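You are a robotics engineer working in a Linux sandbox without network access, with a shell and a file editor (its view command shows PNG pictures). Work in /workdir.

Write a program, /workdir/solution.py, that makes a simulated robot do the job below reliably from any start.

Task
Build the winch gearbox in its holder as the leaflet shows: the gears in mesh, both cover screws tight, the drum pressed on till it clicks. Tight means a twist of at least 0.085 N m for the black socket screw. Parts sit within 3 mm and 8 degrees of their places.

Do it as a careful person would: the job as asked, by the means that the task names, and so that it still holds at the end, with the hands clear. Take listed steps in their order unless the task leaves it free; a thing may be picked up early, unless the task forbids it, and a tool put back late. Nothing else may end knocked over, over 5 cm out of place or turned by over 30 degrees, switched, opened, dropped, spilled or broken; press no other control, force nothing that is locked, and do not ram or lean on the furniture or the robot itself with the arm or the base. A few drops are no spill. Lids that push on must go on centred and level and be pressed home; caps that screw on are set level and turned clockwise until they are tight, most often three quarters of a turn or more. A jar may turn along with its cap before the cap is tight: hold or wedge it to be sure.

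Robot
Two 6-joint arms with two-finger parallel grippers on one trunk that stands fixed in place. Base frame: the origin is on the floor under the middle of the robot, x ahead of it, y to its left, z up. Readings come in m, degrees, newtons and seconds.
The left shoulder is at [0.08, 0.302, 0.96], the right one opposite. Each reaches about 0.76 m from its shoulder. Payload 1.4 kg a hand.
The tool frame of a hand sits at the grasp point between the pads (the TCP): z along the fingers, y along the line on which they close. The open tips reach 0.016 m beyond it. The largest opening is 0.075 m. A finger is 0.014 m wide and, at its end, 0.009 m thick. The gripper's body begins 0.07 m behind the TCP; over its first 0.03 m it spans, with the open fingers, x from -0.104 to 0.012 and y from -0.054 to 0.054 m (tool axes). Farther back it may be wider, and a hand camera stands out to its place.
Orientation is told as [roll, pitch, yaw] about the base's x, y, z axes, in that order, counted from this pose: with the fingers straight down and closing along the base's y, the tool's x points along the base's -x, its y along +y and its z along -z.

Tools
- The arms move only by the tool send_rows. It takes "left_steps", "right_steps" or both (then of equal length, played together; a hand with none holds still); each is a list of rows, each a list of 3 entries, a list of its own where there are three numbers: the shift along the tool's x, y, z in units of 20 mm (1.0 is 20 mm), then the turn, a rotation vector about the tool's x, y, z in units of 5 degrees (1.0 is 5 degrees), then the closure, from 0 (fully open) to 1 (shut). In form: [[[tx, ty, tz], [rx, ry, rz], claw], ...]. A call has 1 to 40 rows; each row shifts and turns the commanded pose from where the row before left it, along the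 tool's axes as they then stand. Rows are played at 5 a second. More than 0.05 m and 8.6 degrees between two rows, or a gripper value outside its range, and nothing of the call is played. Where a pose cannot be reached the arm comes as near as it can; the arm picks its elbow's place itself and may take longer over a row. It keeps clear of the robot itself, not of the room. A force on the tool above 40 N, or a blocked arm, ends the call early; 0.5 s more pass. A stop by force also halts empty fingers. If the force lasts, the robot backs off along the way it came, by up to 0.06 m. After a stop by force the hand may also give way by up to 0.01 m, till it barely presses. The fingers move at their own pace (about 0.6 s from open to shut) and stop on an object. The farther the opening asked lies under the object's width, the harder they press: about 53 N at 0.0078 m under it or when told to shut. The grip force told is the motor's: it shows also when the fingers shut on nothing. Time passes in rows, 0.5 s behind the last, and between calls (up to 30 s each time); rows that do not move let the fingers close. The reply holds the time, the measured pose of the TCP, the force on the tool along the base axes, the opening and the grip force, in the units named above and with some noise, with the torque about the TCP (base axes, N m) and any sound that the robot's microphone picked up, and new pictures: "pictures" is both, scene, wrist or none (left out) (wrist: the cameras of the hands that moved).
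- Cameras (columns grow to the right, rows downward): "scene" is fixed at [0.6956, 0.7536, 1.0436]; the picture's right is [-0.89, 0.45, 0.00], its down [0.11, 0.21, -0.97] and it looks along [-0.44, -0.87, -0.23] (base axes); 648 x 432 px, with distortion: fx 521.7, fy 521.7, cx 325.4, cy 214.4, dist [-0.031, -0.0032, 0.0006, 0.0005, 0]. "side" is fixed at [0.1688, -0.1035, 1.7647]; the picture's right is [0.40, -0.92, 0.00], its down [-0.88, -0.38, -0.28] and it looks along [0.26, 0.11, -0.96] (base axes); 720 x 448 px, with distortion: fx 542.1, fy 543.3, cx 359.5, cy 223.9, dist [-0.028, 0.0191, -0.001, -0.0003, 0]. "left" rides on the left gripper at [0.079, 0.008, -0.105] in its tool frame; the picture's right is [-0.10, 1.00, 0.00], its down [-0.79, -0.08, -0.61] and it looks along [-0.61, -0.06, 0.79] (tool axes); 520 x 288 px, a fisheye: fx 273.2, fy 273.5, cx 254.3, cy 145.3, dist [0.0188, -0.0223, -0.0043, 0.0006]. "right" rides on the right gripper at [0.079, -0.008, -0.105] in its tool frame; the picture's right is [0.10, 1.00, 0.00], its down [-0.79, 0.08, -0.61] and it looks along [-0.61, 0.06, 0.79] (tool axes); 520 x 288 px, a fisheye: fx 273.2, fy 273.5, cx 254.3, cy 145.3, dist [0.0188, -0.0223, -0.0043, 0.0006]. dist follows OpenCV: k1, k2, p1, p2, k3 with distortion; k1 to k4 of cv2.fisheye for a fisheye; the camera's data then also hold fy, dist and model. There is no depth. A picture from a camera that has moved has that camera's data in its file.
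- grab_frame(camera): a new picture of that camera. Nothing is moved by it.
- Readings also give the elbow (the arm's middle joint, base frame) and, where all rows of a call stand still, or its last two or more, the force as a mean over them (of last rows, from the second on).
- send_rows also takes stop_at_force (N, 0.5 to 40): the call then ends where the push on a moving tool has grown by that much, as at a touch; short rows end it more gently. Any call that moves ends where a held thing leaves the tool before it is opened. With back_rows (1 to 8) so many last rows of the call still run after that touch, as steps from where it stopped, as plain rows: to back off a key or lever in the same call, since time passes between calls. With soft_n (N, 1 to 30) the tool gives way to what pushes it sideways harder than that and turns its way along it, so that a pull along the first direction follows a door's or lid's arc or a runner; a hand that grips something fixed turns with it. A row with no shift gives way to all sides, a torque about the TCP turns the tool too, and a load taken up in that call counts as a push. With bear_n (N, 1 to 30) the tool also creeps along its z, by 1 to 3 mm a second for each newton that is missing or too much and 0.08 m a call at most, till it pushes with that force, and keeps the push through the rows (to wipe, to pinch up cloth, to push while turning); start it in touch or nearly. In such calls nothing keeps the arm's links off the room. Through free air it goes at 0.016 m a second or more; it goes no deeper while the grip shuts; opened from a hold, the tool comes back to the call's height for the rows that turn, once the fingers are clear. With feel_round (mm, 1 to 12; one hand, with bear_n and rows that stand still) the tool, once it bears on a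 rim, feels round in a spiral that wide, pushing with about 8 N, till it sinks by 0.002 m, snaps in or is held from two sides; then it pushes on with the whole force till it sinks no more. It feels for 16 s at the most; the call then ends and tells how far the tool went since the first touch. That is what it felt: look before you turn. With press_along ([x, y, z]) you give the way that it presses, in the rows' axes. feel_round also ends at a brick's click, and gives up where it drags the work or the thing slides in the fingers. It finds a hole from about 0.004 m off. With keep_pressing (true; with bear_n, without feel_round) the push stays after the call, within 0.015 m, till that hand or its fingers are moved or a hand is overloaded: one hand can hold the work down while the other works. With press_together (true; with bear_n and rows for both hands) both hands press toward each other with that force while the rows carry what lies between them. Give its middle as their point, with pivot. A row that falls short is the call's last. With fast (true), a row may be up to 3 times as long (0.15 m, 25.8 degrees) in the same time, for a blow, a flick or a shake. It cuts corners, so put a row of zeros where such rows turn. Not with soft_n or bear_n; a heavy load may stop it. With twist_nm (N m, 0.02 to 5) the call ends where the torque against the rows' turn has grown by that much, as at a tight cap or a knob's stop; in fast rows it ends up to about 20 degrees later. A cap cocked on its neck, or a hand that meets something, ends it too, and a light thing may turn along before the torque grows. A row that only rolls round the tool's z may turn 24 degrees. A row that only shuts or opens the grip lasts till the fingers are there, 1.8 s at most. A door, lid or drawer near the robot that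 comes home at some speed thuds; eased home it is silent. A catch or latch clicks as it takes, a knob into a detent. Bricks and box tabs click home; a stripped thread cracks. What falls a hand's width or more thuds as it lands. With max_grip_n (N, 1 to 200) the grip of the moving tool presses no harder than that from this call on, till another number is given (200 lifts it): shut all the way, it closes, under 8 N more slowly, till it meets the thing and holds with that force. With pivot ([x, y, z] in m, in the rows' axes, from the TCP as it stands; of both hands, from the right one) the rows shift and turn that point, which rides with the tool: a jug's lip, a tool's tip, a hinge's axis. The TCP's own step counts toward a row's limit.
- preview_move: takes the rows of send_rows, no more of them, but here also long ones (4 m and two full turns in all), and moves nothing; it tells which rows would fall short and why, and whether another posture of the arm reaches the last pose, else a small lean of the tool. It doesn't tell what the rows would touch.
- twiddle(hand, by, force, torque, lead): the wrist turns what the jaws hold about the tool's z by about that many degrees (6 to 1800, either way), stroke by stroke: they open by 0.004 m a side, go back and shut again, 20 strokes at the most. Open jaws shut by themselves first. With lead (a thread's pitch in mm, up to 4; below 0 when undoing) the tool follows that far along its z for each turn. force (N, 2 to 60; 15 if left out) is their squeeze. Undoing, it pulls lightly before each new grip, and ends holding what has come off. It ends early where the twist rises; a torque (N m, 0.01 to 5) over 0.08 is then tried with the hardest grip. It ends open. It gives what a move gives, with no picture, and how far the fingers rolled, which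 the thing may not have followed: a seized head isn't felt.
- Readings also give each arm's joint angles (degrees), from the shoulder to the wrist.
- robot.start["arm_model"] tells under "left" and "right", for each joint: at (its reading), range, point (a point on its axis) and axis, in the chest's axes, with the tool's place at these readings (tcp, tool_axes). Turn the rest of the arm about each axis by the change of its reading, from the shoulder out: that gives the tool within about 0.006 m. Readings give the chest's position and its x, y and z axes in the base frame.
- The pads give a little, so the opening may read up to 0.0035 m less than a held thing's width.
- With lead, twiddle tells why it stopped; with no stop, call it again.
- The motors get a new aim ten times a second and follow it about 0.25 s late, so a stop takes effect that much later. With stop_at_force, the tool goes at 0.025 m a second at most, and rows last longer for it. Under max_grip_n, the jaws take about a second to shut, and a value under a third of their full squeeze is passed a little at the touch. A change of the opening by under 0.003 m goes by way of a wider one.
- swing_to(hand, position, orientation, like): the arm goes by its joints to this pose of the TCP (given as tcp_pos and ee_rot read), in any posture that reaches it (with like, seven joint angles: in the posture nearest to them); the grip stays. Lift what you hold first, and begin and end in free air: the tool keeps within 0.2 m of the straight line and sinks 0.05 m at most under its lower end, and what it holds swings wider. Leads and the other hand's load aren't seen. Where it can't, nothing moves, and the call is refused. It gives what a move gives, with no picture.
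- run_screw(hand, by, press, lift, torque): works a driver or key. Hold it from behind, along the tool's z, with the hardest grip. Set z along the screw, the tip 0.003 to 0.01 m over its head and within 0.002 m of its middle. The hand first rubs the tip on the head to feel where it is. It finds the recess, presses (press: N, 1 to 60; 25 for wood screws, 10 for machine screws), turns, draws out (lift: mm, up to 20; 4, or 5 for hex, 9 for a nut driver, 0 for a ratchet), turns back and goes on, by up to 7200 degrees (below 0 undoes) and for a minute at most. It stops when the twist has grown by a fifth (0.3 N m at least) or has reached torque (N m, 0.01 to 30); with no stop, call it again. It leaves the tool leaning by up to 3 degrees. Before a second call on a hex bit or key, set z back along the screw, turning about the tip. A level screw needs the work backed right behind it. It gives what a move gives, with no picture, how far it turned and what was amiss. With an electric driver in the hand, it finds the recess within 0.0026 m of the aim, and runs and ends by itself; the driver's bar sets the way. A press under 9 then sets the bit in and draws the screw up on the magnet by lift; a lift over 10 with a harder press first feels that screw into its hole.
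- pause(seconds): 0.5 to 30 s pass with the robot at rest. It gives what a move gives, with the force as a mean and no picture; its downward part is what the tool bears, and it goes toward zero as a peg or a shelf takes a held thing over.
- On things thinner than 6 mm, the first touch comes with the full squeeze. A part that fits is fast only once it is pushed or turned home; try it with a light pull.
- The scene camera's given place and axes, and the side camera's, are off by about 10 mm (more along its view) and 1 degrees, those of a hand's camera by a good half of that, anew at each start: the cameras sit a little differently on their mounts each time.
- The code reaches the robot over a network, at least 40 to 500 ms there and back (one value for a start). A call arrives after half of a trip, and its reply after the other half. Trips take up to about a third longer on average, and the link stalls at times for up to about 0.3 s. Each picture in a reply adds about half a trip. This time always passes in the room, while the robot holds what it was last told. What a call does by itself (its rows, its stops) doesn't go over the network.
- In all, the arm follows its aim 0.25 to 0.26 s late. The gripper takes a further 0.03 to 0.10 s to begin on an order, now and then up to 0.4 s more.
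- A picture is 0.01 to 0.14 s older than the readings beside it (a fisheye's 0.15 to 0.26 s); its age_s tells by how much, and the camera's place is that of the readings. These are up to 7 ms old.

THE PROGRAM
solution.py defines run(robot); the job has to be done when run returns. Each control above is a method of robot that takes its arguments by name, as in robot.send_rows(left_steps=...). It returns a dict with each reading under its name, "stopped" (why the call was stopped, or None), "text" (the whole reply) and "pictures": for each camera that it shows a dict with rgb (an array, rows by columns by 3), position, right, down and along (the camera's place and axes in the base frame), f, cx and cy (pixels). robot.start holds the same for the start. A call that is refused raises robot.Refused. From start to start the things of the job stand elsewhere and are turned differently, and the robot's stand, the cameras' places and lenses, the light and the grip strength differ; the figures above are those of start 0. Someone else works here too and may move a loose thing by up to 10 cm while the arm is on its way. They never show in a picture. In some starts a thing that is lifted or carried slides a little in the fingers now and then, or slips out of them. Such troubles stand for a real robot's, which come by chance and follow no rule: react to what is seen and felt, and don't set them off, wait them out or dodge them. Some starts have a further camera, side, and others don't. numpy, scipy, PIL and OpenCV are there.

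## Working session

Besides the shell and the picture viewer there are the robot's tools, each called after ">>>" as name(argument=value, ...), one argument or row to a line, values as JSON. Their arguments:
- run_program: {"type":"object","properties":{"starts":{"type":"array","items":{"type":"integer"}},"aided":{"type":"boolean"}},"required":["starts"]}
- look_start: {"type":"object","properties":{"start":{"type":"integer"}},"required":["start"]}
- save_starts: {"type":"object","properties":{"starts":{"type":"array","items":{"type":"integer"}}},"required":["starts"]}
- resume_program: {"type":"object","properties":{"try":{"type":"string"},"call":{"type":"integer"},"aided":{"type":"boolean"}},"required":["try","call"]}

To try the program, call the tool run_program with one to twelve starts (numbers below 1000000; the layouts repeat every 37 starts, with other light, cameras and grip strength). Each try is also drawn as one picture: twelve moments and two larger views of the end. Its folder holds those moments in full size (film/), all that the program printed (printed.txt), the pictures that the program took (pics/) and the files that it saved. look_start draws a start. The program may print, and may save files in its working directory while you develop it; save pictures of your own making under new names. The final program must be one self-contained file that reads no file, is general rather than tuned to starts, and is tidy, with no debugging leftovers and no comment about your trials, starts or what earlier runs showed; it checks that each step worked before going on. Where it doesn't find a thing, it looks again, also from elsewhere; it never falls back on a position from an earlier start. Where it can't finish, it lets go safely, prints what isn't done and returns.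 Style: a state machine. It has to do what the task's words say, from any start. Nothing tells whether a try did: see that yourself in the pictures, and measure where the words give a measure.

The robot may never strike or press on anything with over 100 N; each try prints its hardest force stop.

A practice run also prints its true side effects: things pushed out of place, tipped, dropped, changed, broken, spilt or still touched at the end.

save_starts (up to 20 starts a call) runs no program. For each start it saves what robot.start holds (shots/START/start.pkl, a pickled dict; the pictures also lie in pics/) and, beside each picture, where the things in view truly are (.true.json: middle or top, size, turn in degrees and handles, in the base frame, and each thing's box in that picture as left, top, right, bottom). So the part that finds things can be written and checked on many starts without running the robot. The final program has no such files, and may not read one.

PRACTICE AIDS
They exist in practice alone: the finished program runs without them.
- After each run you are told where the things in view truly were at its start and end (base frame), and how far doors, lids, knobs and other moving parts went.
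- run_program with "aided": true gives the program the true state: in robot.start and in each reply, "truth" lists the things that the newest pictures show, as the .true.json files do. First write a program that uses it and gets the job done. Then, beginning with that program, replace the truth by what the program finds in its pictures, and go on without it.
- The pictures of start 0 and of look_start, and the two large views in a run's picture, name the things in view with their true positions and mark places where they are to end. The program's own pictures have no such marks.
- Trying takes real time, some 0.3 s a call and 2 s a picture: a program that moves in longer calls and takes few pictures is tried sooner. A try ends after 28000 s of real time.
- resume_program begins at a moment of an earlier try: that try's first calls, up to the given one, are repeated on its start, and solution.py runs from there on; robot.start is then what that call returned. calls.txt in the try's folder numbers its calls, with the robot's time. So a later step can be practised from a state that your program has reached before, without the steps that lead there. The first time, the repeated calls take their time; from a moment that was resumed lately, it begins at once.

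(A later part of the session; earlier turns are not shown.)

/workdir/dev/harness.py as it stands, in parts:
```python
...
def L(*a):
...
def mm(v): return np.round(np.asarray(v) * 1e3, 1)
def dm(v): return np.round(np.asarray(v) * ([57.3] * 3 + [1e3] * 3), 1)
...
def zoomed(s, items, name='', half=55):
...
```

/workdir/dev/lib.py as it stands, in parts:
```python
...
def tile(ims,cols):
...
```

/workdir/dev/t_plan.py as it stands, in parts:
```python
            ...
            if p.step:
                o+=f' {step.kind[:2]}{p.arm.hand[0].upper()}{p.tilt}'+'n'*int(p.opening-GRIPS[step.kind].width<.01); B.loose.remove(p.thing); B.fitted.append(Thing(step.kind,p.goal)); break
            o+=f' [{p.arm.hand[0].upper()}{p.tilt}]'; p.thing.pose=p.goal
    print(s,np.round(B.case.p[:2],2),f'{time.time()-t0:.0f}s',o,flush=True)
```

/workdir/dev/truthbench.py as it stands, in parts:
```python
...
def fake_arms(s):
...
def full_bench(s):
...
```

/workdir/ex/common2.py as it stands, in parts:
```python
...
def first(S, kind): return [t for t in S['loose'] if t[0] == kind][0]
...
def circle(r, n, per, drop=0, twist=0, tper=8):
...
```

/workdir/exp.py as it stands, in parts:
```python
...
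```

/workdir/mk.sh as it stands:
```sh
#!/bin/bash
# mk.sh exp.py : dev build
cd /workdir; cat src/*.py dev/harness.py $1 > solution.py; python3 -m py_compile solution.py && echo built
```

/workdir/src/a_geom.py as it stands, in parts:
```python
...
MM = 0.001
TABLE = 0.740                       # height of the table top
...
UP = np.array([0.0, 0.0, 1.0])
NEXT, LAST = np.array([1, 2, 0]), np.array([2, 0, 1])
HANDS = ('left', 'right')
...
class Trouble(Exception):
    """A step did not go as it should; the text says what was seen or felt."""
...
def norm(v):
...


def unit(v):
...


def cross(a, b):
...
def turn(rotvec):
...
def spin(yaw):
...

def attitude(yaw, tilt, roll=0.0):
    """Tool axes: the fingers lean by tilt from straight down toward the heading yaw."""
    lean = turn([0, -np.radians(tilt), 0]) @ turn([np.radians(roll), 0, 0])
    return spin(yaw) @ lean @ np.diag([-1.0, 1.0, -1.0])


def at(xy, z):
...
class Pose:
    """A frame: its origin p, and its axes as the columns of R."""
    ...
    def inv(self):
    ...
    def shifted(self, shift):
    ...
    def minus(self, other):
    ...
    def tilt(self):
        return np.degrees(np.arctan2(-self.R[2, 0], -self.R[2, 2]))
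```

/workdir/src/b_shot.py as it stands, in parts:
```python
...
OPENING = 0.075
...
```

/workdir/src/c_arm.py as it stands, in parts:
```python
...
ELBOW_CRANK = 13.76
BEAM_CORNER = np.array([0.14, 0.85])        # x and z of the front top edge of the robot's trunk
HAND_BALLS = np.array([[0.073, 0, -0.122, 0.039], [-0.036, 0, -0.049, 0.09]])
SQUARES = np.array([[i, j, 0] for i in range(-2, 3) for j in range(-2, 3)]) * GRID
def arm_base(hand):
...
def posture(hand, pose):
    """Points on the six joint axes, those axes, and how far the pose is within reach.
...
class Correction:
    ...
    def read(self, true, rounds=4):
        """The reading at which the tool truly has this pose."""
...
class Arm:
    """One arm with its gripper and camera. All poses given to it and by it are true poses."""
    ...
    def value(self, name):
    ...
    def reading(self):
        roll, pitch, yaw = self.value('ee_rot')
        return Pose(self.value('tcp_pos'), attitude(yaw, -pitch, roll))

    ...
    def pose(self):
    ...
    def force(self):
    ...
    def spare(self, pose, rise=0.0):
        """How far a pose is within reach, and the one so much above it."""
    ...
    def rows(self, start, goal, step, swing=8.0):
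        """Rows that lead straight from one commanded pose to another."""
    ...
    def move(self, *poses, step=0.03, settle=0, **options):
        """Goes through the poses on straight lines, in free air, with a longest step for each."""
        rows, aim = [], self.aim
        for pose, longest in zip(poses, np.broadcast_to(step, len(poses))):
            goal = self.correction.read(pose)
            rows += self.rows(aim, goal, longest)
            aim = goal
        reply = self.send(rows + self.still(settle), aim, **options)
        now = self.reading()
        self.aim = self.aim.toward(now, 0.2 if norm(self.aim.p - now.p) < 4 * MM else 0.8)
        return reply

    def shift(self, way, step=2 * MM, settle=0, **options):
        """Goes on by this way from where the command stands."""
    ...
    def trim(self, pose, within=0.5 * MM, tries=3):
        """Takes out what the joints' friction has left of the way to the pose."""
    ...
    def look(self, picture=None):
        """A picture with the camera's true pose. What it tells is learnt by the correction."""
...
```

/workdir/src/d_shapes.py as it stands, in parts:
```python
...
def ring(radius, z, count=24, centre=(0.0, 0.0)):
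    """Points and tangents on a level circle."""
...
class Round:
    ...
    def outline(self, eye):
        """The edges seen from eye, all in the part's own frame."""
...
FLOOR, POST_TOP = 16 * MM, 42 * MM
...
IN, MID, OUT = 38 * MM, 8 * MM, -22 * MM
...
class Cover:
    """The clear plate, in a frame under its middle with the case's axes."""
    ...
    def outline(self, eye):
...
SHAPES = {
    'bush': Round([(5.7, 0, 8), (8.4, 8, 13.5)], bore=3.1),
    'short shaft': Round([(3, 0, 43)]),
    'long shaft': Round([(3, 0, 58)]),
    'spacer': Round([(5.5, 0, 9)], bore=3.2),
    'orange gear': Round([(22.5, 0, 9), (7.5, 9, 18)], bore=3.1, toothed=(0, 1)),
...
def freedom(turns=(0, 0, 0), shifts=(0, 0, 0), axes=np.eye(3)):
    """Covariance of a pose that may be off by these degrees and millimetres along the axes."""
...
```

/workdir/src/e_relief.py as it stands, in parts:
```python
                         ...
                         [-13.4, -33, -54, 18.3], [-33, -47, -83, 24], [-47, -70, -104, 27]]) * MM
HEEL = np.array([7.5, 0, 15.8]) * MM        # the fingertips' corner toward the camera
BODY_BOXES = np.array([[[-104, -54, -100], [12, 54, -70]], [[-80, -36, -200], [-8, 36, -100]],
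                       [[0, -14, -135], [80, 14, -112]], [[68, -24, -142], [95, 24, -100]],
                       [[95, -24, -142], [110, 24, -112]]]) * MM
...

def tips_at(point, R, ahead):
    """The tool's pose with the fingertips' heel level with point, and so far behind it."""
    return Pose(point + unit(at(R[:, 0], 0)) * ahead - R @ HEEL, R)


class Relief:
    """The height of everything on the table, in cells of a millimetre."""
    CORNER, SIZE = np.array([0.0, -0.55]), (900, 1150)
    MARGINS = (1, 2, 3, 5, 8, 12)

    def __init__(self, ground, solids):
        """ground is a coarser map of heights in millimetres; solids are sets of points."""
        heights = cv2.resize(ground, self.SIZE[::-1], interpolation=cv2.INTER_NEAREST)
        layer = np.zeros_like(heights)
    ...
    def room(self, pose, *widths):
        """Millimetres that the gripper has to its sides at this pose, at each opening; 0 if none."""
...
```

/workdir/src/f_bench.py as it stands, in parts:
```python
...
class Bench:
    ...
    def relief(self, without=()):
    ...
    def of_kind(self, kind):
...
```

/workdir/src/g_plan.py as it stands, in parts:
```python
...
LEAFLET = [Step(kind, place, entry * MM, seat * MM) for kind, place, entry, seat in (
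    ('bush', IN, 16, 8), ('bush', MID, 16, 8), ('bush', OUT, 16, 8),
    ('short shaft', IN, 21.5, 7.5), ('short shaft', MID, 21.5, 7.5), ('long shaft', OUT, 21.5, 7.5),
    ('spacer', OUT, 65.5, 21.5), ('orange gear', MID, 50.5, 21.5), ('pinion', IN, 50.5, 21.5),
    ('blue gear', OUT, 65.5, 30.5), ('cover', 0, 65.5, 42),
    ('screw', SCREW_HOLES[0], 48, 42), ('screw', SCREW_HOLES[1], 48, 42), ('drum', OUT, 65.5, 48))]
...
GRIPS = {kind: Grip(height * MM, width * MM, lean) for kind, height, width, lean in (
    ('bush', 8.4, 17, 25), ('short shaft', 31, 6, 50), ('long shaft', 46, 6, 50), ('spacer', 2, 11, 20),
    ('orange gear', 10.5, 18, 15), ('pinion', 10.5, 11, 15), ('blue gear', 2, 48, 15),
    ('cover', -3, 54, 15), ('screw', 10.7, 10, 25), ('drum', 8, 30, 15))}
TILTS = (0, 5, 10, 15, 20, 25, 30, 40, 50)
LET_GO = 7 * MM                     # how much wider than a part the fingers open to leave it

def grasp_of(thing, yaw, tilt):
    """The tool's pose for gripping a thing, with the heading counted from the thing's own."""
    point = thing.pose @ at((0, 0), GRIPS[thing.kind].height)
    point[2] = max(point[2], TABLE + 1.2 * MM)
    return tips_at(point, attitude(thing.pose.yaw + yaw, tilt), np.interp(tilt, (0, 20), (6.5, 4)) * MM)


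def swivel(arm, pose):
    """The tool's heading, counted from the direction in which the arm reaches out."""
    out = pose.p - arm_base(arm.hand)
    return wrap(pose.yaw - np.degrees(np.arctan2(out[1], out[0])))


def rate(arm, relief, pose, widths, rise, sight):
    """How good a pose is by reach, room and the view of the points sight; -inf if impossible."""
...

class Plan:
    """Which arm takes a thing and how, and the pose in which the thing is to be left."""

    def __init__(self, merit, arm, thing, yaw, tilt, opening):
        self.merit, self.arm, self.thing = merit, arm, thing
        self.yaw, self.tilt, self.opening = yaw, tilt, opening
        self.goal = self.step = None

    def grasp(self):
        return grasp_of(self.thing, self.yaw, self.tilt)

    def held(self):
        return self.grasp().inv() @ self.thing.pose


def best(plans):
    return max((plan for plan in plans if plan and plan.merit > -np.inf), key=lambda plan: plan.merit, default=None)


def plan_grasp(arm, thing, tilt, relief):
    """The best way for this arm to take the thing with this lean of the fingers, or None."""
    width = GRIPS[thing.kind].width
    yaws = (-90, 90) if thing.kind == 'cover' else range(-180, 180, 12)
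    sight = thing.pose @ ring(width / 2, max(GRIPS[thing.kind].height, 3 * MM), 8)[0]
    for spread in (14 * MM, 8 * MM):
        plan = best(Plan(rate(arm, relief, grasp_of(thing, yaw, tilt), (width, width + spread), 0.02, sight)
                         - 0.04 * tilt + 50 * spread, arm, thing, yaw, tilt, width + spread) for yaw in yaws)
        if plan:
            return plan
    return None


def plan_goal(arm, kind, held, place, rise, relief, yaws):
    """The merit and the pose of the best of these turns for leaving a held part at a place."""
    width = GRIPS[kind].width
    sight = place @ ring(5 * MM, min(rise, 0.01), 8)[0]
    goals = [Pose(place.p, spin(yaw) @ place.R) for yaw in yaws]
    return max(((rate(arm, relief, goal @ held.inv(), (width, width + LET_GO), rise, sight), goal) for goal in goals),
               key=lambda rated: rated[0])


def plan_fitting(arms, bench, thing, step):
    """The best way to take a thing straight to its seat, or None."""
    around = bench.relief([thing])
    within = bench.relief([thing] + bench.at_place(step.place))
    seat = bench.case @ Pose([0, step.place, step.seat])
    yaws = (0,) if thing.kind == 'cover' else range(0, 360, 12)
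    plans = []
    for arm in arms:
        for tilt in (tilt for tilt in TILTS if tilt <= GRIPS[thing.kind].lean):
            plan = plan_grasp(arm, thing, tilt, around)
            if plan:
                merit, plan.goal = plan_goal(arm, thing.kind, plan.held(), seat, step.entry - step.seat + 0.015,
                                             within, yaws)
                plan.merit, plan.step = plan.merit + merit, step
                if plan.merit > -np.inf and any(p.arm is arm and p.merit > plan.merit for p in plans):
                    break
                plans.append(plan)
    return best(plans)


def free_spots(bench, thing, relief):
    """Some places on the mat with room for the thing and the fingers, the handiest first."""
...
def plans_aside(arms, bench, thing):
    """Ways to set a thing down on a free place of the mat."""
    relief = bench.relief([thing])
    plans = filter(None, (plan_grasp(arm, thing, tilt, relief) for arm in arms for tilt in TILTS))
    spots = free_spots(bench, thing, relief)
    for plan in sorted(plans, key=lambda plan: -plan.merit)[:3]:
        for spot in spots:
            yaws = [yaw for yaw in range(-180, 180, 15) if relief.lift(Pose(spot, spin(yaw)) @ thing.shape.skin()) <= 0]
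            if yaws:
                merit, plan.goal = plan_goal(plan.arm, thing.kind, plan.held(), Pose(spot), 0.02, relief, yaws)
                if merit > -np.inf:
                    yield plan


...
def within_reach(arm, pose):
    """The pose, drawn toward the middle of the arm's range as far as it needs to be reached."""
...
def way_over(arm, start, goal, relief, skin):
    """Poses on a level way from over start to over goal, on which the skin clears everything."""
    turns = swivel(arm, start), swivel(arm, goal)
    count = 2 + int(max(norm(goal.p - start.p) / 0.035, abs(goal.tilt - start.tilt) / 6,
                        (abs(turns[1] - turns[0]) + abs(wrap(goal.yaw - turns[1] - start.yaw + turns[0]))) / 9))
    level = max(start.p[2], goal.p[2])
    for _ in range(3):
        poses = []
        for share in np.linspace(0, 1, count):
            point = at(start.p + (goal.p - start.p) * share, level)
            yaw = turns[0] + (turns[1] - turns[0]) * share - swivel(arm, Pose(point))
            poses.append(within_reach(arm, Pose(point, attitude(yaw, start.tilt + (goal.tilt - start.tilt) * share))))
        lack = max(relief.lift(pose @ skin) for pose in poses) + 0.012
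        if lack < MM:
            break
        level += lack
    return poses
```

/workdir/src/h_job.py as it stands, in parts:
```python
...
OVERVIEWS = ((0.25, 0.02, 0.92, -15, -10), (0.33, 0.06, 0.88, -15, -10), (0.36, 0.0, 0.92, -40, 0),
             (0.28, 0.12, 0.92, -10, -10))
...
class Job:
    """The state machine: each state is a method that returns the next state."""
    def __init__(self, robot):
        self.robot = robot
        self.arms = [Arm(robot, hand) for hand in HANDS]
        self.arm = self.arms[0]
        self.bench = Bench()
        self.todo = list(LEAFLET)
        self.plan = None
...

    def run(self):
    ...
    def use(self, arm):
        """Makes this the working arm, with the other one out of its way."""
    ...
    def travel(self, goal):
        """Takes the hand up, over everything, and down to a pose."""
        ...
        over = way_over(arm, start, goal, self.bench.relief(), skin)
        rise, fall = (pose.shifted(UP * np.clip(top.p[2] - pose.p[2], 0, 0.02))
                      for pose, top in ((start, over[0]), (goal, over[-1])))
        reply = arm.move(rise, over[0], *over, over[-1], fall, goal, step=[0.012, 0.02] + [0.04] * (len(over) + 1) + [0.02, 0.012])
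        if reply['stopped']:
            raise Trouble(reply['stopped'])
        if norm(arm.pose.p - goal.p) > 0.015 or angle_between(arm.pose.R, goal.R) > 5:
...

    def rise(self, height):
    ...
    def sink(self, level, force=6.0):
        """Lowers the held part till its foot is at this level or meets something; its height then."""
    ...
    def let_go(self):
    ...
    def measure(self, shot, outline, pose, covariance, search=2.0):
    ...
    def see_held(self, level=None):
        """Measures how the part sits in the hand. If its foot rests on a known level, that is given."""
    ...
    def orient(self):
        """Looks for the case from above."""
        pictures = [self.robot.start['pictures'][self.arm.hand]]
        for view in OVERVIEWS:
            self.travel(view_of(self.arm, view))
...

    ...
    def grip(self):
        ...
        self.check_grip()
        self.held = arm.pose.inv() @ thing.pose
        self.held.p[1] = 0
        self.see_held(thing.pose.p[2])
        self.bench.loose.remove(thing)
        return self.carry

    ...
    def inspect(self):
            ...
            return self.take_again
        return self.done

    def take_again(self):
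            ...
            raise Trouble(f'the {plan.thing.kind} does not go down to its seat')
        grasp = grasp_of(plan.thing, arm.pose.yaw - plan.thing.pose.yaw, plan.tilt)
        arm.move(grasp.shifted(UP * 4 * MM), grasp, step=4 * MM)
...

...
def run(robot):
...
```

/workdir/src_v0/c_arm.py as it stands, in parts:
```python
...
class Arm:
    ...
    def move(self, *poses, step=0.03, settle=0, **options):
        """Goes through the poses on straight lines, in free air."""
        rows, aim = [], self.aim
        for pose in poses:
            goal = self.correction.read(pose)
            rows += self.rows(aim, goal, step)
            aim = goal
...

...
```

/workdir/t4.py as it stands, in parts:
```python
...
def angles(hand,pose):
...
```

```bash
cd /workdir
python3 - <<'EOF'
p='src/c_arm.py'; s=open(p).read()
s=s.replace("np.array([0.14, 0.85])  ","np.array([0.142, 0.833])").replace("[[0.073, 0, -0.122, 0.039], [-0.036, 0, -0.049, 0.09]]","[[85, 0, -115, 38], [-12, 23, -50, 47], [-12, -23, -50, 47]]").replace("[-12, -23, -50, 47]])","[-12, -23, -50, 47]]) * MM")
open(p,'w').write(s)
p='src/e_relief.py'; s=open(p).read()
old=s[s.index("def tips_at"):s.index("class Relief")]
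s=s.replace(old,'''def tips_at(point, R):
    """The tool's pose with the fingertips' lowest corner level with point, and their pads over it."""
    tilt = Pose(point, R).tilt
    corner, ahead = (HEEL, 1) if tilt > -1 else (TOE, -1)
    return Pose(point + unit(at(R[:, 0], 0)) * ahead * np.interp(abs(tilt), (0, 20), (6.5, 4)) * MM - R @ corner, R)


''')
s=s.replace("HEEL = np.array([7.5, 0, 15.8]) * MM        # the fingertips' corner toward the camera\n","HEEL = np.array([7.5, 0, 15.8]) * MM        # the fingertips' corner toward the camera\nTOE = np.array([-6.5, 0, 15.8]) * MM        # and the one away from it\n")
open(p,'w').write(s)
p='src/g_plan.py'; s=open(p).read()
s=s.replace("attitude(thing.pose.yaw + yaw, tilt), np.interp(tilt, (0, 20), (6.5, 4)) * MM)","attitude(thing.pose.yaw + yaw, tilt))")
s=s.replace("TILTS = (0, 5, 10,","TILTS = (0, 5, -7, 10,").replace("0.04 * tilt","0.04 * abs(tilt)")
open(p,'w').write(s)
p='src/h_job.py'; s=open(p).read()
s=s.replace("self.arm = self.arms[0]\n","self.arm = self.arms[1]\n").replace('''        pictures = [self.robot.start['pictures'][self.arm.hand]]
        for view in OVERVIEWS''','''        self.use(self.arms[0])
        pictures = [self.robot.start['pictures'][self.arm.hand]]
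        for view in OVERVIEWS''')
open(p,'w').write(s)
EOF
cat > /tmp/t3.py <<'EOF'
exec(open('/workdir/dev/truthbench.py').read())
for s,k,xy in ((3,'cover',(.59,-.08)),(10,'drum',(.58,.06)),(15,'bush',(.63,-.04)),(16,'screw',(.61,.08)),(21,'bush',(.61,0)),(19,'cover',(.57,-.11)),(22,'cover',(.57,-.11)),(33,'cover',(.57,-.11))):
    B,T=full_bench(s); A=fake_arms(s); th=min(B.of_kind(k),key=lambda t:norm(t.pose.p[:2]-xy)); R=B.relief([th])
    P=[plan_grasp(a,th,t,R) for a in A for t in TILTS]
    print(s,k,round(th.pose.yaw),[(p.arm.hand[0],p.tilt,p.yaw,round(p.merit,1)) for p in P if p],len(free_spots(B,th,R)),[np.round(p.goal.p[:2],2) for p in itertools.islice(plans_aside(A,B,th),4)])
EOF
python3 /tmp/t3.py | sed 's/np.float64//g;s/array//g'
```

```text
3 cover -19 [('r', 30, 90, (3.6)), ('r', 40, 90, (3.8)), ('r', 50, 90, (3.4))] 14 []
10 drum 0 [] 14 []
15 bush 0 [] 14 []
16 screw 0 [] 14 []
21 bush 0 [] 14 []
19 cover -17 [('r', 20, 90, (3.9)), ('r', 25, 90, (4.1)), ('r', 30, 90, (4.2)), ('r', 40, 90, (3.8)), ('r', 50, 90, (3.4))] 14 []
22 cover 7 [] 14 []
33 cover 20 [('l', 40, -90, (2.7)), ('l', 50, -90, (2.9))] 14 []
```

```bash
cd /workdir && sed -i "s/('cover', -3, 54, 15)/('cover', 1, 54, 15)/" src/g_plan.py && cat > /tmp/t3.py <<'EOF'
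exec(open('/workdir/dev/truthbench.py').read())
ims=[]
for s,k,xy in ((10,'drum',(.58,.06)),(15,'bush',(.63,-.04)),(16,'screw',(.61,.08)),(21,'bush',(.61,0)),(22,'cover',(.57,-.11)),(18,'bush',(.71,.07)),(4,'cover',(.57,-.11)),(25,'cover',(.57,-.11)),(18,'cover',(.57,-.11))):
    B,T=full_bench(s); A=fake_arms(s); th=min(B.of_kind(k),key=lambda t:norm(t.pose.p[:2]-xy)); R=B.relief([th]); w=GRIPS[k].width
    for a in A:
        o=f'{s} {k} {a.hand} r={norm((th.pose.p-arm_base(a.hand))[:2]):.3f}'
        for t in (10,15,20,25,30,35,40,45,50,55):
            c=[(a.spare(g,.02),y) for y in (range(-180,180,4) if k!='cover' else [b+d for b in (-90,90) for d in (0,10,-10,20,-20,30,-30)]) for g in [grasp_of(th,y,t)] if posture(a.hand,g)[2]>-.03 and R.room(g,w,w+.008)]
            if c: sp,y=max(c); o+=f' {t}:{sp*1e3:.0f}@{y}'
        print(o)
    h=B.relief().layers[1][150:800,250:950][::-1,::-1]; im=np.dstack([np.clip(h.astype(float)**.5*25,0,255)]*3).astype(np.uint8).copy(); c=(th.pose.p[:2]-Relief.CORNER)*1e3
    cv2.circle(im,(int(949-c[1]),int(799-c[0])),25,(255,0,0),2); ims.append(cv2.resize(im,None,fx=.45,fy=.45))
sv('/tmp/a.png',tile(ims,3))
EOF
python3 /tmp/t3.py
```

```text
10 drum left r=0.575 15:-22@-24
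10 drum right r=0.632 50:-26@96
15 bush left r=0.661 40:-31@-72 50:-20@-80
15 bush right r=0.625 25:-29@36 45:-21@84 50:-13@84
16 screw left r=0.596
16 screw right r=0.669 45:3@56
21 bush left r=0.629 45:-26@-88
21 bush right r=0.631 40:-12@76 45:-8@80 50:-19@88
22 cover left r=0.612 25:-19@-60 30:2@-60 35:22@-60 40:41@-60 45:60@-60 50:65@-70
22 cover right r=0.583 20:-18@60 25:-1@60 30:15@60 35:31@60 40:47@60 45:63@60 50:78@60
18 bush left r=0.690 40:-27@-20 50:-14@-52
18 bush right r=0.749
4 cover left r=0.694
4 cover right r=0.589 20:-24@60 25:-6@60 30:10@60 35:27@60 40:43@60 45:59@60 50:74@60
25 cover left r=0.682 45:-23@-60
25 cover right r=0.607 25:-20@60 30:-1@60 35:17@60 40:34@60 45:51@60 50:68@60
18 cover left r=0.774
18 cover right r=0.639 40:-21@-60 45:-7@-60 50:5@-60
```

View /tmp/a.png

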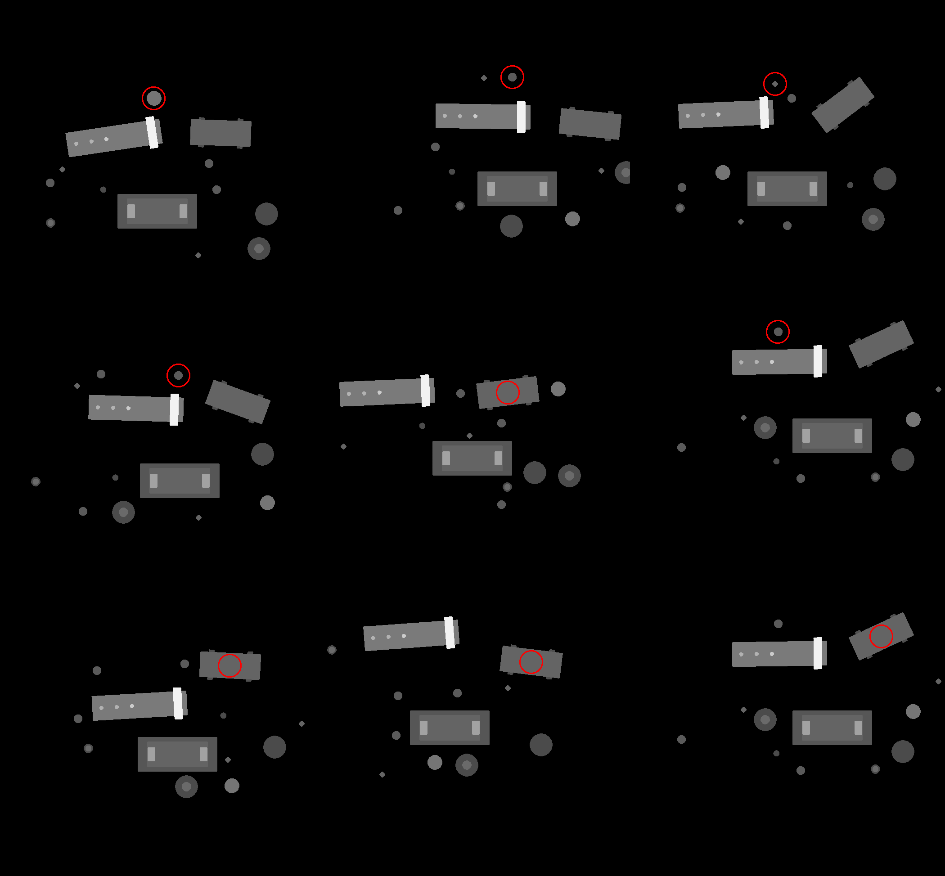

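```bash
cd /workdir && python3 - <<'EOF'
p='src/a_geom.py'; s=open(p).read()
old=s[s.index("def attitude"):s.index("def at(")]
s=s.replace(old,'''def attitude(yaw, tilt, roll=0.0):
    """Tool axes: the fingers lean by tilt toward the heading yaw, and by roll to its left."""
    return spin(yaw) @ turn([np.radians(roll), 0, 0]) @ turn([0, -np.radians(tilt), 0]) @ FINGERS_DOWN


''')
s=s.replace("NEXT, LAST","FINGERS_DOWN = np.diag([-1.0, 1.0, -1.0])\nNEXT, LAST",1)
s=s.replace('''        return np.degrees(np.arctan2(-self.R[2, 0], -self.R[2, 2]))
''','''        return np.degrees(np.arctan2(-self.R[2, 0], -self.R[2, 2]))

    @property
    def roll(self):
        return np.degrees(np.arcsin(self.R[2, 1]))
''')
open(p,'w').write(s)
p='src/c_arm.py'; s=open(p).read()
s=s.replace('''        roll, pitch, yaw = self.value('ee_rot')
        return Pose(self.value('tcp_pos'), attitude(yaw, -pitch, roll))''','''        about_x, about_y, about_z = (turn(v) for v in np.diag(np.radians(self.value('ee_rot'))))
        return Pose(self.value('tcp_pos'), about_z @ about_y @ about_x @ FINGERS_DOWN)''')
open(p,'w').write(s)
p='src/e_relief.py'; s=open(p).read()
s=s.replace("return Pose(point + unit(at(R[:, 0], 0)) * ahead * np.interp(abs(tilt), (0, 20), (6.5, 4)) * MM - R @ corner, R)","return Pose(point + cross(UP, R[:, 1]) * ahead * np.interp(abs(tilt), (0, 20), (6.5, 4)) * MM - R @ corner, R)")
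open(p,'w').write(s)
p='src/g_plan.py'; s=open(p).read()
old=s[s.index("def grasp_of"):s.index("def swivel")]
s=s.replace(old,'''def grasp_of(thing, yaw, tilt, roll=0.0):
    """The tool's pose for gripping a thing, with the heading counted from the thing's own."""
    grip, slope = GRIPS[thing.kind], np.sin(np.radians(abs(roll)))
    point = thing.pose @ at((0, 0), grip.height)
    point[2] = max(point[2], TABLE + 1.2 * MM + (grip.width / 2 + 14 * MM) * slope)
    return tips_at(point, attitude(thing.pose.yaw + yaw, tilt, roll))


''')
old=s[s.index("class Plan:"):s.index("def plan_goal")]
s=s.replace(old,'''class Plan:
    """Which arm takes a thing and how, and the pose in which the thing is to be left."""

    def __init__(self, arm, thing, angles, opening):
        self.arm, self.thing, self.angles, self.opening = arm, thing, angles, opening
        self.merit = self.goal = self.step = None

    def grasp(self):
        return grasp_of(self.thing, *self.angles)

    def held(self):
        return self.grasp().inv() @ self.thing.pose


def best(plans):
    return max((plan for plan in plans if plan and plan.merit > -np.inf), key=lambda plan: plan.merit, default=None)


def plan_grasp(arm, thing, relief, tilt, roll=0, askew=False):
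    """The best way for this arm to take the thing with this lean of the fingers, or None."""
    width = GRIPS[thing.kind].width
    sight = thing.pose @ ring(width / 2, max(GRIPS[thing.kind].height, 3 * MM), 8)[0]
    if thing.kind == 'cover':
        ways = [(side + skew, abs(skew)) for side in (-90, 90) for skew in (range(-25, 26, 5) if askew else (0,))]
    else:
        ways = [(yaw, 0) for yaw in range(-180, 180, 6 if askew else 12)]
    for spread in (14 * MM, 8 * MM):
        plans = []
        for yaw, skew in ways:
            across = (width + 14 * MM * np.sin(np.radians(skew))) / np.cos(np.radians(skew))
            plan = Plan(arm, thing, (yaw, tilt, roll), min(across + spread, OPENING))
            plan.merit = (rate(arm, relief, plan.grasp(), (width, plan.opening), 0.02, sight)
                          - 0.04 * (abs(tilt) + skew + 2 * abs(roll)) + 50 * spread)
            plans.append(plan)
        if best(plans):
            return best(plans)
    return None


''')
s=s.replace("plan_grasp(arm, thing, tilt, around)","plan_grasp(arm, thing, around, tilt)")
s=s.replace('''    plans = filter(None, (plan_grasp(arm, thing, tilt, relief) for arm in arms for tilt in TILTS))
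''','''    plans = (list(filter(None, (plan_grasp(arm, thing, relief, tilt) for arm in arms for tilt in TILTS)))
             or list(filter(None, (plan_grasp(arm, thing, relief, tilt, roll, True) for arm in arms
                                   for tilt in (-20, -10, 20, 30, 40, 45, 50) for roll in (-10, -5, 0, 5, 10)))))
''')
s=s.replace("attitude(yaw, start.tilt + (goal.tilt - start.tilt) * share))))","attitude(yaw, *(leans[0] + (leans[1] - leans[0]) * share)))))")
s=s.replace("    turns = swivel(arm, start), swivel(arm, goal)\n","    turns = swivel(arm, start), swivel(arm, goal)\n    leans = np.array([[start.tilt, start.roll], [goal.tilt, goal.roll]])\n")
s=s.replace("abs(goal.tilt - start.tilt) / 6","norm(leans[1] - leans[0]) / 6")
s+='''

def way_up(arm, pose, level):
    """Poses from this one up to a level, as straight as the arm's reach allows."""
    poses = [pose]
    for height in np.arange(pose.p[2] + 0.015, level, 0.015):
        poses.append(within_reach(arm, Pose(at(poses[-1].p, height), pose.R)))
    return poses
'''
open(p,'w').write(s)
p='src/h_job.py'; s=open(p).read()
old=s[s.index("        rise, fall = (pose"):s.index("        if reply['stopped']:\n            raise Trouble(reply")]
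s=s.replace(old,'''        rise, fall = way_up(arm, start, over[0].p[2]), way_up(arm, goal, over[-1].p[2])
        reply = arm.move(*rise[1:], over[0], *over, over[-1], *fall[::-1], step=0.04)
''')
s=s.replace("grasp_of(plan.thing, arm.pose.yaw - plan.thing.pose.yaw, plan.tilt)","grasp_of(plan.thing, arm.pose.yaw - plan.thing.pose.yaw, arm.pose.tilt)")
open(p,'w').write(s)
p='src/c_arm.py'; s=open(p).read()
s=s.replace(''' in free air, with a longest step for each."""''',''' in free air."""''').replace("for pose, longest in zip(poses, np.broadcast_to(step, len(poses))):","for pose in poses:").replace("self.rows(aim, goal, longest)","self.rows(aim, goal, step)")
open(p,'w').write(s)
t=open('dev/t_plan.py').read().replace("{p.tilt}]","{p.angles}]").replace("{p.tilt}","{p.angles[1]}"); open('dev/t_plan.py','w').write(t)
EOF
python3 -c "
exec(open('/workdir/dev/lib.py').read())
R=attitude(30,20,10); p=Pose([0,0,0],R); print(p.yaw,p.tilt,p.roll,R[:,2], tips_at(np.zeros(3),attitude(0,0)).p)"
export OMP_NUM_THREADS=1 OPENBLAS_NUM_THREADS=1; (timeout 500 python3 dev/t_plan.py 3 4 7 8 10 15 16 18 > /tmp/p0.txt 2>&1 &) ; timeout 500 python3 dev/t_plan.py 19 21 22 25 28 31 33 35 > /tmp/p1.txt 2>&1; sleep 15; sort -n /tmp/p0.txt /tmp/p1.txt
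```

```text
29.999999999999996 20.0 10.0 [ 0.2146  0.3123 -0.9254] [0.001  0.     0.0158]
3 [0.38 0.05] 16s  buL0 buL0 buL25 shL0 shL0 loL0 spL20 orR5 piL0 blL0 [R(90, 40, 0)] coR5 scL0 scL0 drR0
4 [0.42 0.01] 19s  buL0 buL25 [R(60, 50, 0)] buL0 shL0 shL0 loL0 spR0 orL0 piL0 blR0 [R(75, 45, 0)] coR5 scR0 scR0 drR0
7 [ 0.3  -0.06] 19s  buL0 buR0 buL25 shL0 shL0 loL0 spL0 orR0 piR0 blR0 coR5 scL0 scL0 drR0
8 [0.28 0.05] 13s  buL0 buL0 buR0 shL0 shL0 loL0 spL0 orR0 piL15 blL5 coR0 scL0 scR0 drL0
10 [0.33 0.05] 22s  buL0 buR0 buR0 shL0 shL0 loL0 spL0 orR0 piL15 blR0 coR5 scL0 scR0 [R(72, 50, 5)] drR0
15 [ 0.38 -0.05] 21s  buL0 buL0 [R(84, 50, -5)] buR0 shR40 shL0 loL25 spL0 orR0 piR0 blR0 coR0 scR0 [L(-24, 40, 0)] scL0 drR0
16 [0.38 0.05] 24s  buL0 buL0 [L(24, 40, 0)] buL0 shL0 shL0 loL0 spR0 orR5 piL0 blR0 [L(-90, 40, 0)] coL15 scL0 [R(36, 50, 10)] scL0 drL0
19 [0.38 0.  ] 18s  buL0 buR0 buR25 shL0 shL0 loL5 spL20 orL0 piR0 blR0 [R(90, 30, 0)] coR0 scL0 scR0 drR0
21 [0.38 0.  ] 22s  buL0 buL25 [R(66, 45, 5)] buL0 shL0 shL0 loL0 spR20 orL0 piL15 blR0 coR15 scL0 scL0 drR0
22 [0.43 0.05] 17s  buL0 buL25 buR0 shL0 shL0 loL0 spL0 orR0 piL0 blR0 [R(70, 40, 0)] coR15 scL0 scL0 drR15
25 [0.48 0.1 ] 15s  buL0 buL0 buL0 shL40 shL40 loL40 spL15 orL0 [L(0, 30, 0)] piL0 blL-7 [R(75, 45, 0)] coL5 scL0 scR25 drL0
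28 [0.28 0.09] 12s  buL0 buL0 buL0 shL0 shL0 loL0 spL0 orL0 piR5 blL0 coR0 scL0 scR0 drL0
31 [ 0.37 -0.  ] 16s  buL0 buL0 buR0 shL0 shL0 loL0 spL0 orR0 piL15 blR0 [R(90, 30, 0)] coR0 scL0n [R(48, 40, 0)] scL0 drL0
33 [0.38 0.  ] 15s  buL0 buL0 buL0 shL25 shL0 loL25 spL20 orR0 piR0 blL0 [L(-90, 40, 0)] coR0 scL0 scR0 drR0
35 [0.26 0.07] 19s  buL0 buR0 buR0 shL0 shL0 loL0 spL0 orL0 piL15 blR0 coR0 scR0 scL5 [R(168, 25, 0)] drL0
```

```bash
cd /workdir && cat /tmp/p0.txt | tail -1 | cut -c1-250; cat >> src/g_plan.py <<'EOF'


def plan_turning(arms, bench, screw):
    """The arm, and the headings from and to which its upright fingers can turn a screw clockwise."""
    relief, width = bench.relief([screw]), GRIPS['screw'].width
    point = at(screw.pose.p, TABLE + POST_TOP + Cover.height + 2 * MM + HEEL[2])
    yaws, options = np.arange(-130, 131, 10), []
    for arm in arms:
        ahead = -swivel(arm, Pose(point))
        merits = np.array([rate(arm, relief, Pose(point, attitude(ahead + yaw, 0)), (width, width + 9 * MM), 0.02,
                                point[None]) for yaw in yaws])
        options += [(merits[k:k + count].mean() + 0.5 * count, arm, ahead + yaws[k + count - 1], ahead + yaws[k])
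                    for count in range(4, 14) for k in range(len(yaws) - count + 1)]
    merit, *plan = max(options, key=lambda option: option[0])
    if merit == -np.inf:
        raise Trouble('there is no room to turn the screw')
    return plan
EOF
python3 - <<'EOF'
p='/workdir/src/h_job.py'; s=open(p).read()
s=s.replace('''        self.held = arm.pose.inv() @ thing.pose
        self.held.p[1] = 0
        self.see_held(thing.pose.p[2])
''','''        self.held = arm.pose.inv() @ thing.pose
        self.held.p[1] = self.held.R[1, 2] * -GRIPS[thing.kind].height
        self.see_held(thing.pose.p[2])
''')
open(p,'w').write(s)
EOF
cat > dev/jobdev.py <<'EOF'
# ---- logging wrappers ----
def _truth(kind, p):
    c = [t for t in REC.truth or [] if all(w in t['name'] for w in kind.split())]
    t = min(c, key=lambda t: norm(np.array(t['centre']) - p)) if c else None
    return t and (t['centre'], t['tilt'], t['yaw'])
def _sounds(r): return ' | '.join(l for l in r['text'].split('\n') if not any(k in l for k in ('left_', 'right_', 'chest', 't: ', 'joints allow', 'stopped in')))
def _state(name):
    f = getattr(Job, name)
    def g(self):
        L('==', name, self.todo[0].kind if self.todo else '')
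        try: nxt = f(self)
        except Trouble as e: L('!! TROUBLE', e); raise
        if name == 'choose' and self.plan and self.todo:
            p = self.plan; L('   plan', p.thing.kind, mm(p.thing.pose.p), p.arm.hand, p.angles, mm(p.opening), 'goal', mm(p.goal.p), round((p.goal @ p.held().inv()).yaw), 'step' if p.step else 'ASIDE', p.merit)
        if name in ('survey', 'search'):
            b = self.bench; L('   case', mm(b.case.p), b.case.yaw, 'block', b.block and mm(b.block.p), *[f'{t.kind}{"~" * int(t.lying)} {np.round(t.pose.p * 1e3).astype(int)}' for t in b.loose])
        return nxt
    g.__name__ = name; setattr(Job, name, g)
for _n in 'orient survey search choose approach grip carry set_down twist_in thread seat inspect take_again tighten press recover finish'.split():
    if hasattr(Job, _n): _state(_n)
_measure = Job.measure
def _m(self, shot, outline, pose, cov, search=2.0):
    out, share = _measure(self, shot, outline, pose, cov, search); who = sys._getframe(1).f_code.co_name
    L('     ', who, mm(out.p), 'd', dm(out.minus(pose)), f'share {share:.2f}', '' if shot.located else 'UNLOCATED', _truth(self.plan.thing.kind, out.p) or '' if who != 'see_case' else '')
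    if who != 'see_case':
        big = np.ptp(outline(UP)[0], axis=0).max() > .06; zoomed(shot, [(outline, out)], who, 165 if big else 70)
    return out, share
Job.measure = _m
_send = Arm.send
def _s(self, rows, aim=None, **k):
    r = _send(self, rows, aim, **k); who = [sys._getframe(i).f_code.co_name for i in (1, 2)]
    if who[0] != 'trim':
        L('        ', who[1], who[0], len(rows), mm((self.pose @ JOB.held).p if JOB.held else self.pose.p), 'F', self.force.round(0), 'w', mm(self.width), _sounds(r)[:300])
    return r
Arm.send = _s
_trim = Arm.trim
def _t(self, pose, *a, **k):
    n = REC.n; _trim(self, pose, *a, **k); L('         trim', REC.n - n, 'miss', dm(self.pose.minus(pose)))
Arm.trim = _t
JOB = None; SKIP = ()
def dev_main(robot):
    global JOB
    JOB = Job(robot)
    if SKIP:
        f = Job.survey
        def survey(self):
            n = f(self); self.todo = [s for k, s in enumerate(LEAFLET) if k not in SKIP]; Job.survey = f; return n
        Job.survey = survey
    JOB.run()
EOF
cat > ex/e18.py <<'EOF'
def tighten(self):
    screw = self.plan.thing; arm, first, last = plan_turning(self.arms, self.bench, screw); L('turning', arm.hand, first, last)
    self.use(arm); arm.claw = 1 - .018 / OPENING
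    T = lambda z, yaw: Pose(at(screw.pose.p, z * MM + HEEL[2]), attitude(yaw, 0)); mid = (first + last) / 2
    self.travel(T(806, mid)); s = arm.look(); screw.pose, _ = self.measure(s, screw.shape.outline, screw.pose, freedom((1, 1, 0), (1, 1, .3)))
    arm.move(T(794, mid), step=.004); arm.trim(T(794, mid))
    for k in range(4):
        r = REC.twiddle(hand=arm.hand, by=720, force=15, torque=.12, lead=1.0); arm.reply = r; arm.aim = arm.reading(); L('TWIDDLE', _sounds(r), r['stopped'], arm.pose.yaw, mm(arm.pose.p), arm.width)
        s = arm.look(); self.measure(s, screw.shape.outline, screw.pose.shifted(-UP * 2 * MM), freedom((1, 1, 0), (.3, .3, 2)))
        if r['stopped'] or 'tight' in r['text'] or 'twist' in r['text']: break
    arm.claw = 1 - .018 / OPENING; self.rise(.02)
    return self.done
def press(self):
    arm = self.arm; self.sink(TABLE + self.plan.step.seat, 8)
    for k in range(10):
        r = arm.shift(-UP * .0015, step=MM, settle=2)
        if arm.force[2] > 32 or 'click' in r['text']: break
    self.see_held(); arm.shift(UP * .003); self.plan.thing.pose = self.part; self.let_go(); self.bench.fitted.append(self.plan.thing)
    self.rise(.025); s = arm.look(); self.measure(s, SHAPES['drum'].outline, self.bench.case @ Pose([0, OUT, .05]), freedom((1, 1, 0), (.3, .3, 4)))
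    return self.done
Job.tighten = tighten; Job.press = press; _state('tighten'); _state('press')
EOF
sed -i "s/^    return self.done$/    return self.done/" ex/e18.py; ./mk.sh "dev/jobdev.py ex/e18.py"
```

```text
18 [ 0.48 -0.05] 26s  buR0 buL20 NONE(bush [0.71 0.07]) shL40 shL40 loL40 spR15 [L(-96, 0, 0)] orR15 piR15 blR0 NONE(cover [ 0.68 -0.16]) scL0 scR0 drR0
built
```

>>> run_program(
  starts=[2,29],
  aided=true,
)

```text
start 2: the program ran to its end; ended at 653 s after 268 calls; force stops 0; side effects: none; picture: runs/027_start2/film.png
truly, at the start (base frame, m): bronze bush middle [0.338, 0.13, 0.747], turned -169.0 degrees; short steel shaft middle [0.509, 0.165, 0.769], turned -92.0 degrees; bronze bush middle [0.467, 0.236, 0.747], turned -67.0 degrees; short steel shaft middle [0.508, 0.131, 0.769], turned -92.0 degrees; bronze bush middle [0.222, 0.121, 0.747], turned 121.0 degrees; long steel shaft middle [0.507, 0.097, 0.777], turned -92.0 degrees; black spacer middle [0.336, 0.177, 0.744], turned 119.0 degrees; orange double gear middle [0.251, -0.262, 0.749], turned 27.0 degrees; white pinion middle [0.286, 0.139, 0.749], turned -178.0 degrees; blue output gear middle [0.249, -0.152, 0.744], turned 162.0 degrees; clear gearbox cover middle [0.408, -0.228, 0.753], turned -83.0 degrees; black socket screw middle [0.221, -0.075, 0.748], turned -142.0 degrees; black socket screw middle [0.333, 0.096, 0.748], turned 176.0 degrees; red winch drum middle [0.534, -0.214, 0.751], turned 121.0 degrees; purple gearbox case middle [0.33, -0.05, 0.763], turned -90.0 degrees; address label middle [0.446, 0.34, 0.815], turned -90.0 degrees
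truly, at the end (base frame, m): bronze bush middle [0.329, -0.013, 0.755], turned 156.0 degrees; short steel shaft middle [0.509, 0.165, 0.769], turned -92.0 degrees; bronze bush middle [0.329, -0.073, 0.755], turned 75.0 degrees; short steel shaft middle [0.508, 0.131, 0.769], turned -92.0 degrees; bronze bush middle [0.329, -0.042, 0.755], turned 120.0 degrees; long steel shaft middle [0.507, 0.097, 0.777], turned -92.0 degrees; black spacer middle [0.336, 0.177, 0.744], turned 119.0 degrees; orange double gear middle [0.251, -0.262, 0.749], turned 27.0 degrees; white pinion middle [0.286, 0.139, 0.749], turned -178.0 degrees; blue output gear middle [0.249, -0.152, 0.744], turned 162.0 degrees; clear gearbox cover middle [0.408, -0.228, 0.753], turned -83.0 degrees; black socket screw middle [0.221, -0.075, 0.748], turned -142.0 degrees; black socket screw middle [0.333, 0.096, 0.748], turned 176.0 degrees; red winch drum middle [0.534, -0.214, 0.751], turned 121.0 degrees; teal mailer right inner wall middle [0.338, 0.484, 0.741], turned to -0.0 degrees (shut 90.0, open 0.0); teal mailer right front ear middle [0.262, 0.549, 0.741], turned to -0.0 degrees (shut 90.0, open 0.0)
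truly, parts that move: teal mailer right inner wall turns from 90 (shut) to 0 (open) degrees: -0 at the start, -0 to -0 on the way, -0 at the end; teal mailer right front ear turns from 90 (shut) to 0 (open) degrees: -0 at the start, -0 to -0 on the way, -0 at the end
solution.py:693: RuntimeWarning: divide by zero encountered in scalar divide
  a = np.arctan2(eye[1], eye[0]) + side * np.arccos(min(1, r / norm(eye[:2])))
twist_in: the fingers stand 0 mm apart on the bush
choose: the bush was not found
choose: the bush was not found
choose: the bush was not found
choose: the bush was not found
choose: the bush was not found
not done: the bush
not done: the short shaft
not done: the short shaft
not done: the long shaft
not done: the spacer
not done: the orange gear
not done: the pinion
not done: the blue gear
not done: the cover
not done: the screw
not done: the screw
not done: the drum

start 29: the program ran to its end; ended at 15 s after 8 calls; force stops 0; side effects: none; picture: runs/027_start29/film.png
truly, at the start (base frame, m): bronze bush middle [0.477, 0.018, 0.747], turned 180.0 degrees; short steel shaft middle [0.556, 0.154, 0.769], turned -90.0 degrees; bronze bush middle [0.249, -0.124, 0.747], turned -145.0 degrees; short steel shaft middle [0.555, 0.12, 0.769], turned -90.0 degrees; bronze bush middle [0.435, 0.283, 0.747], turned -115.0 degrees; long steel shaft middle [0.555, 0.086, 0.777], turned -90.0 degrees; black spacer middle [0.253, 0.269, 0.744], turned -53.0 degrees; orange double gear middle [0.331, 0.147, 0.749], turned -96.0 degrees; white pinion middle [0.499, 0.167, 0.749], turned -164.0 degrees; blue output gear middle [0.239, 0.005, 0.744], turned -77.0 degrees; clear gearbox cover middle [0.425, -0.155, 0.753], turned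 -90.0 degrees; black socket screw middle [0.255, 0.111, 0.748], turned 110.0 degrees; black socket screw middle [0.264, -0.09, 0.748], turned -109.0 degrees; red winch drum middle [0.416, 0.032, 0.751], turned -58.0 degrees; purple gearbox case middle [0.33, 0.0, 0.763], turned -90.0 degrees; cover rest middle [0.425, -0.152, 0.745], turned -90.0 degrees
truly, at the end (base frame, m): bronze bush middle [0.477, 0.018, 0.747], turned 180.0 degrees; short steel shaft middle [0.556, 0.154, 0.769], turned -90.0 degrees; bronze bush middle [0.249, -0.124, 0.747], turned -145.0 degrees; short steel shaft middle [0.555, 0.12, 0.769], turned -90.0 degrees; bronze bush middle [0.435, 0.283, 0.747], turned -115.0 degrees; long steel shaft middle [0.555, 0.086, 0.777], turned -90.0 degrees; black spacer middle [0.253, 0.269, 0.744], turned -53.0 degrees; orange double gear middle [0.331, 0.147, 0.749], turned -96.0 degrees; white pinion middle [0.499, 0.167, 0.749], turned -164.0 degrees; blue output gear middle [0.239, 0.005, 0.744], turned -77.0 degrees; clear gearbox cover middle [0.425, -0.155, 0.753], turned -90.0 degrees; black socket screw middle [0.255, 0.111, 0.748], turned 110.0 degrees; black socket screw middle [0.264, -0.09, 0.748], turned -109.0 degrees; red winch drum middle [0.416, 0.032, 0.751], turned -58.0 degrees; purple gearbox case middle [0.33, 0.0, 0.763], turned -90.0 degrees; address label middle [0.446, 0.39, 0.815], turned -90.0 degrees
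orient: the hand did not get to its place
orient: the hand did not get to its place
orient: the hand did not get to its place
orient: the hand did not get to its place
orient: the hand did not get to its place
orient: the hand did not get to its place
finish: the hand did not get to its place
not done: the bush
not done: the bush
not done: the bush
not done: the short shaft
not done: the short shaft
not done: the long shaft
not done: the spacer
not done: the orange gear
not done: the pinion
not done: the blue gear
not done: the cover
not done: the screw
not done: the screw
not done: the drum
```

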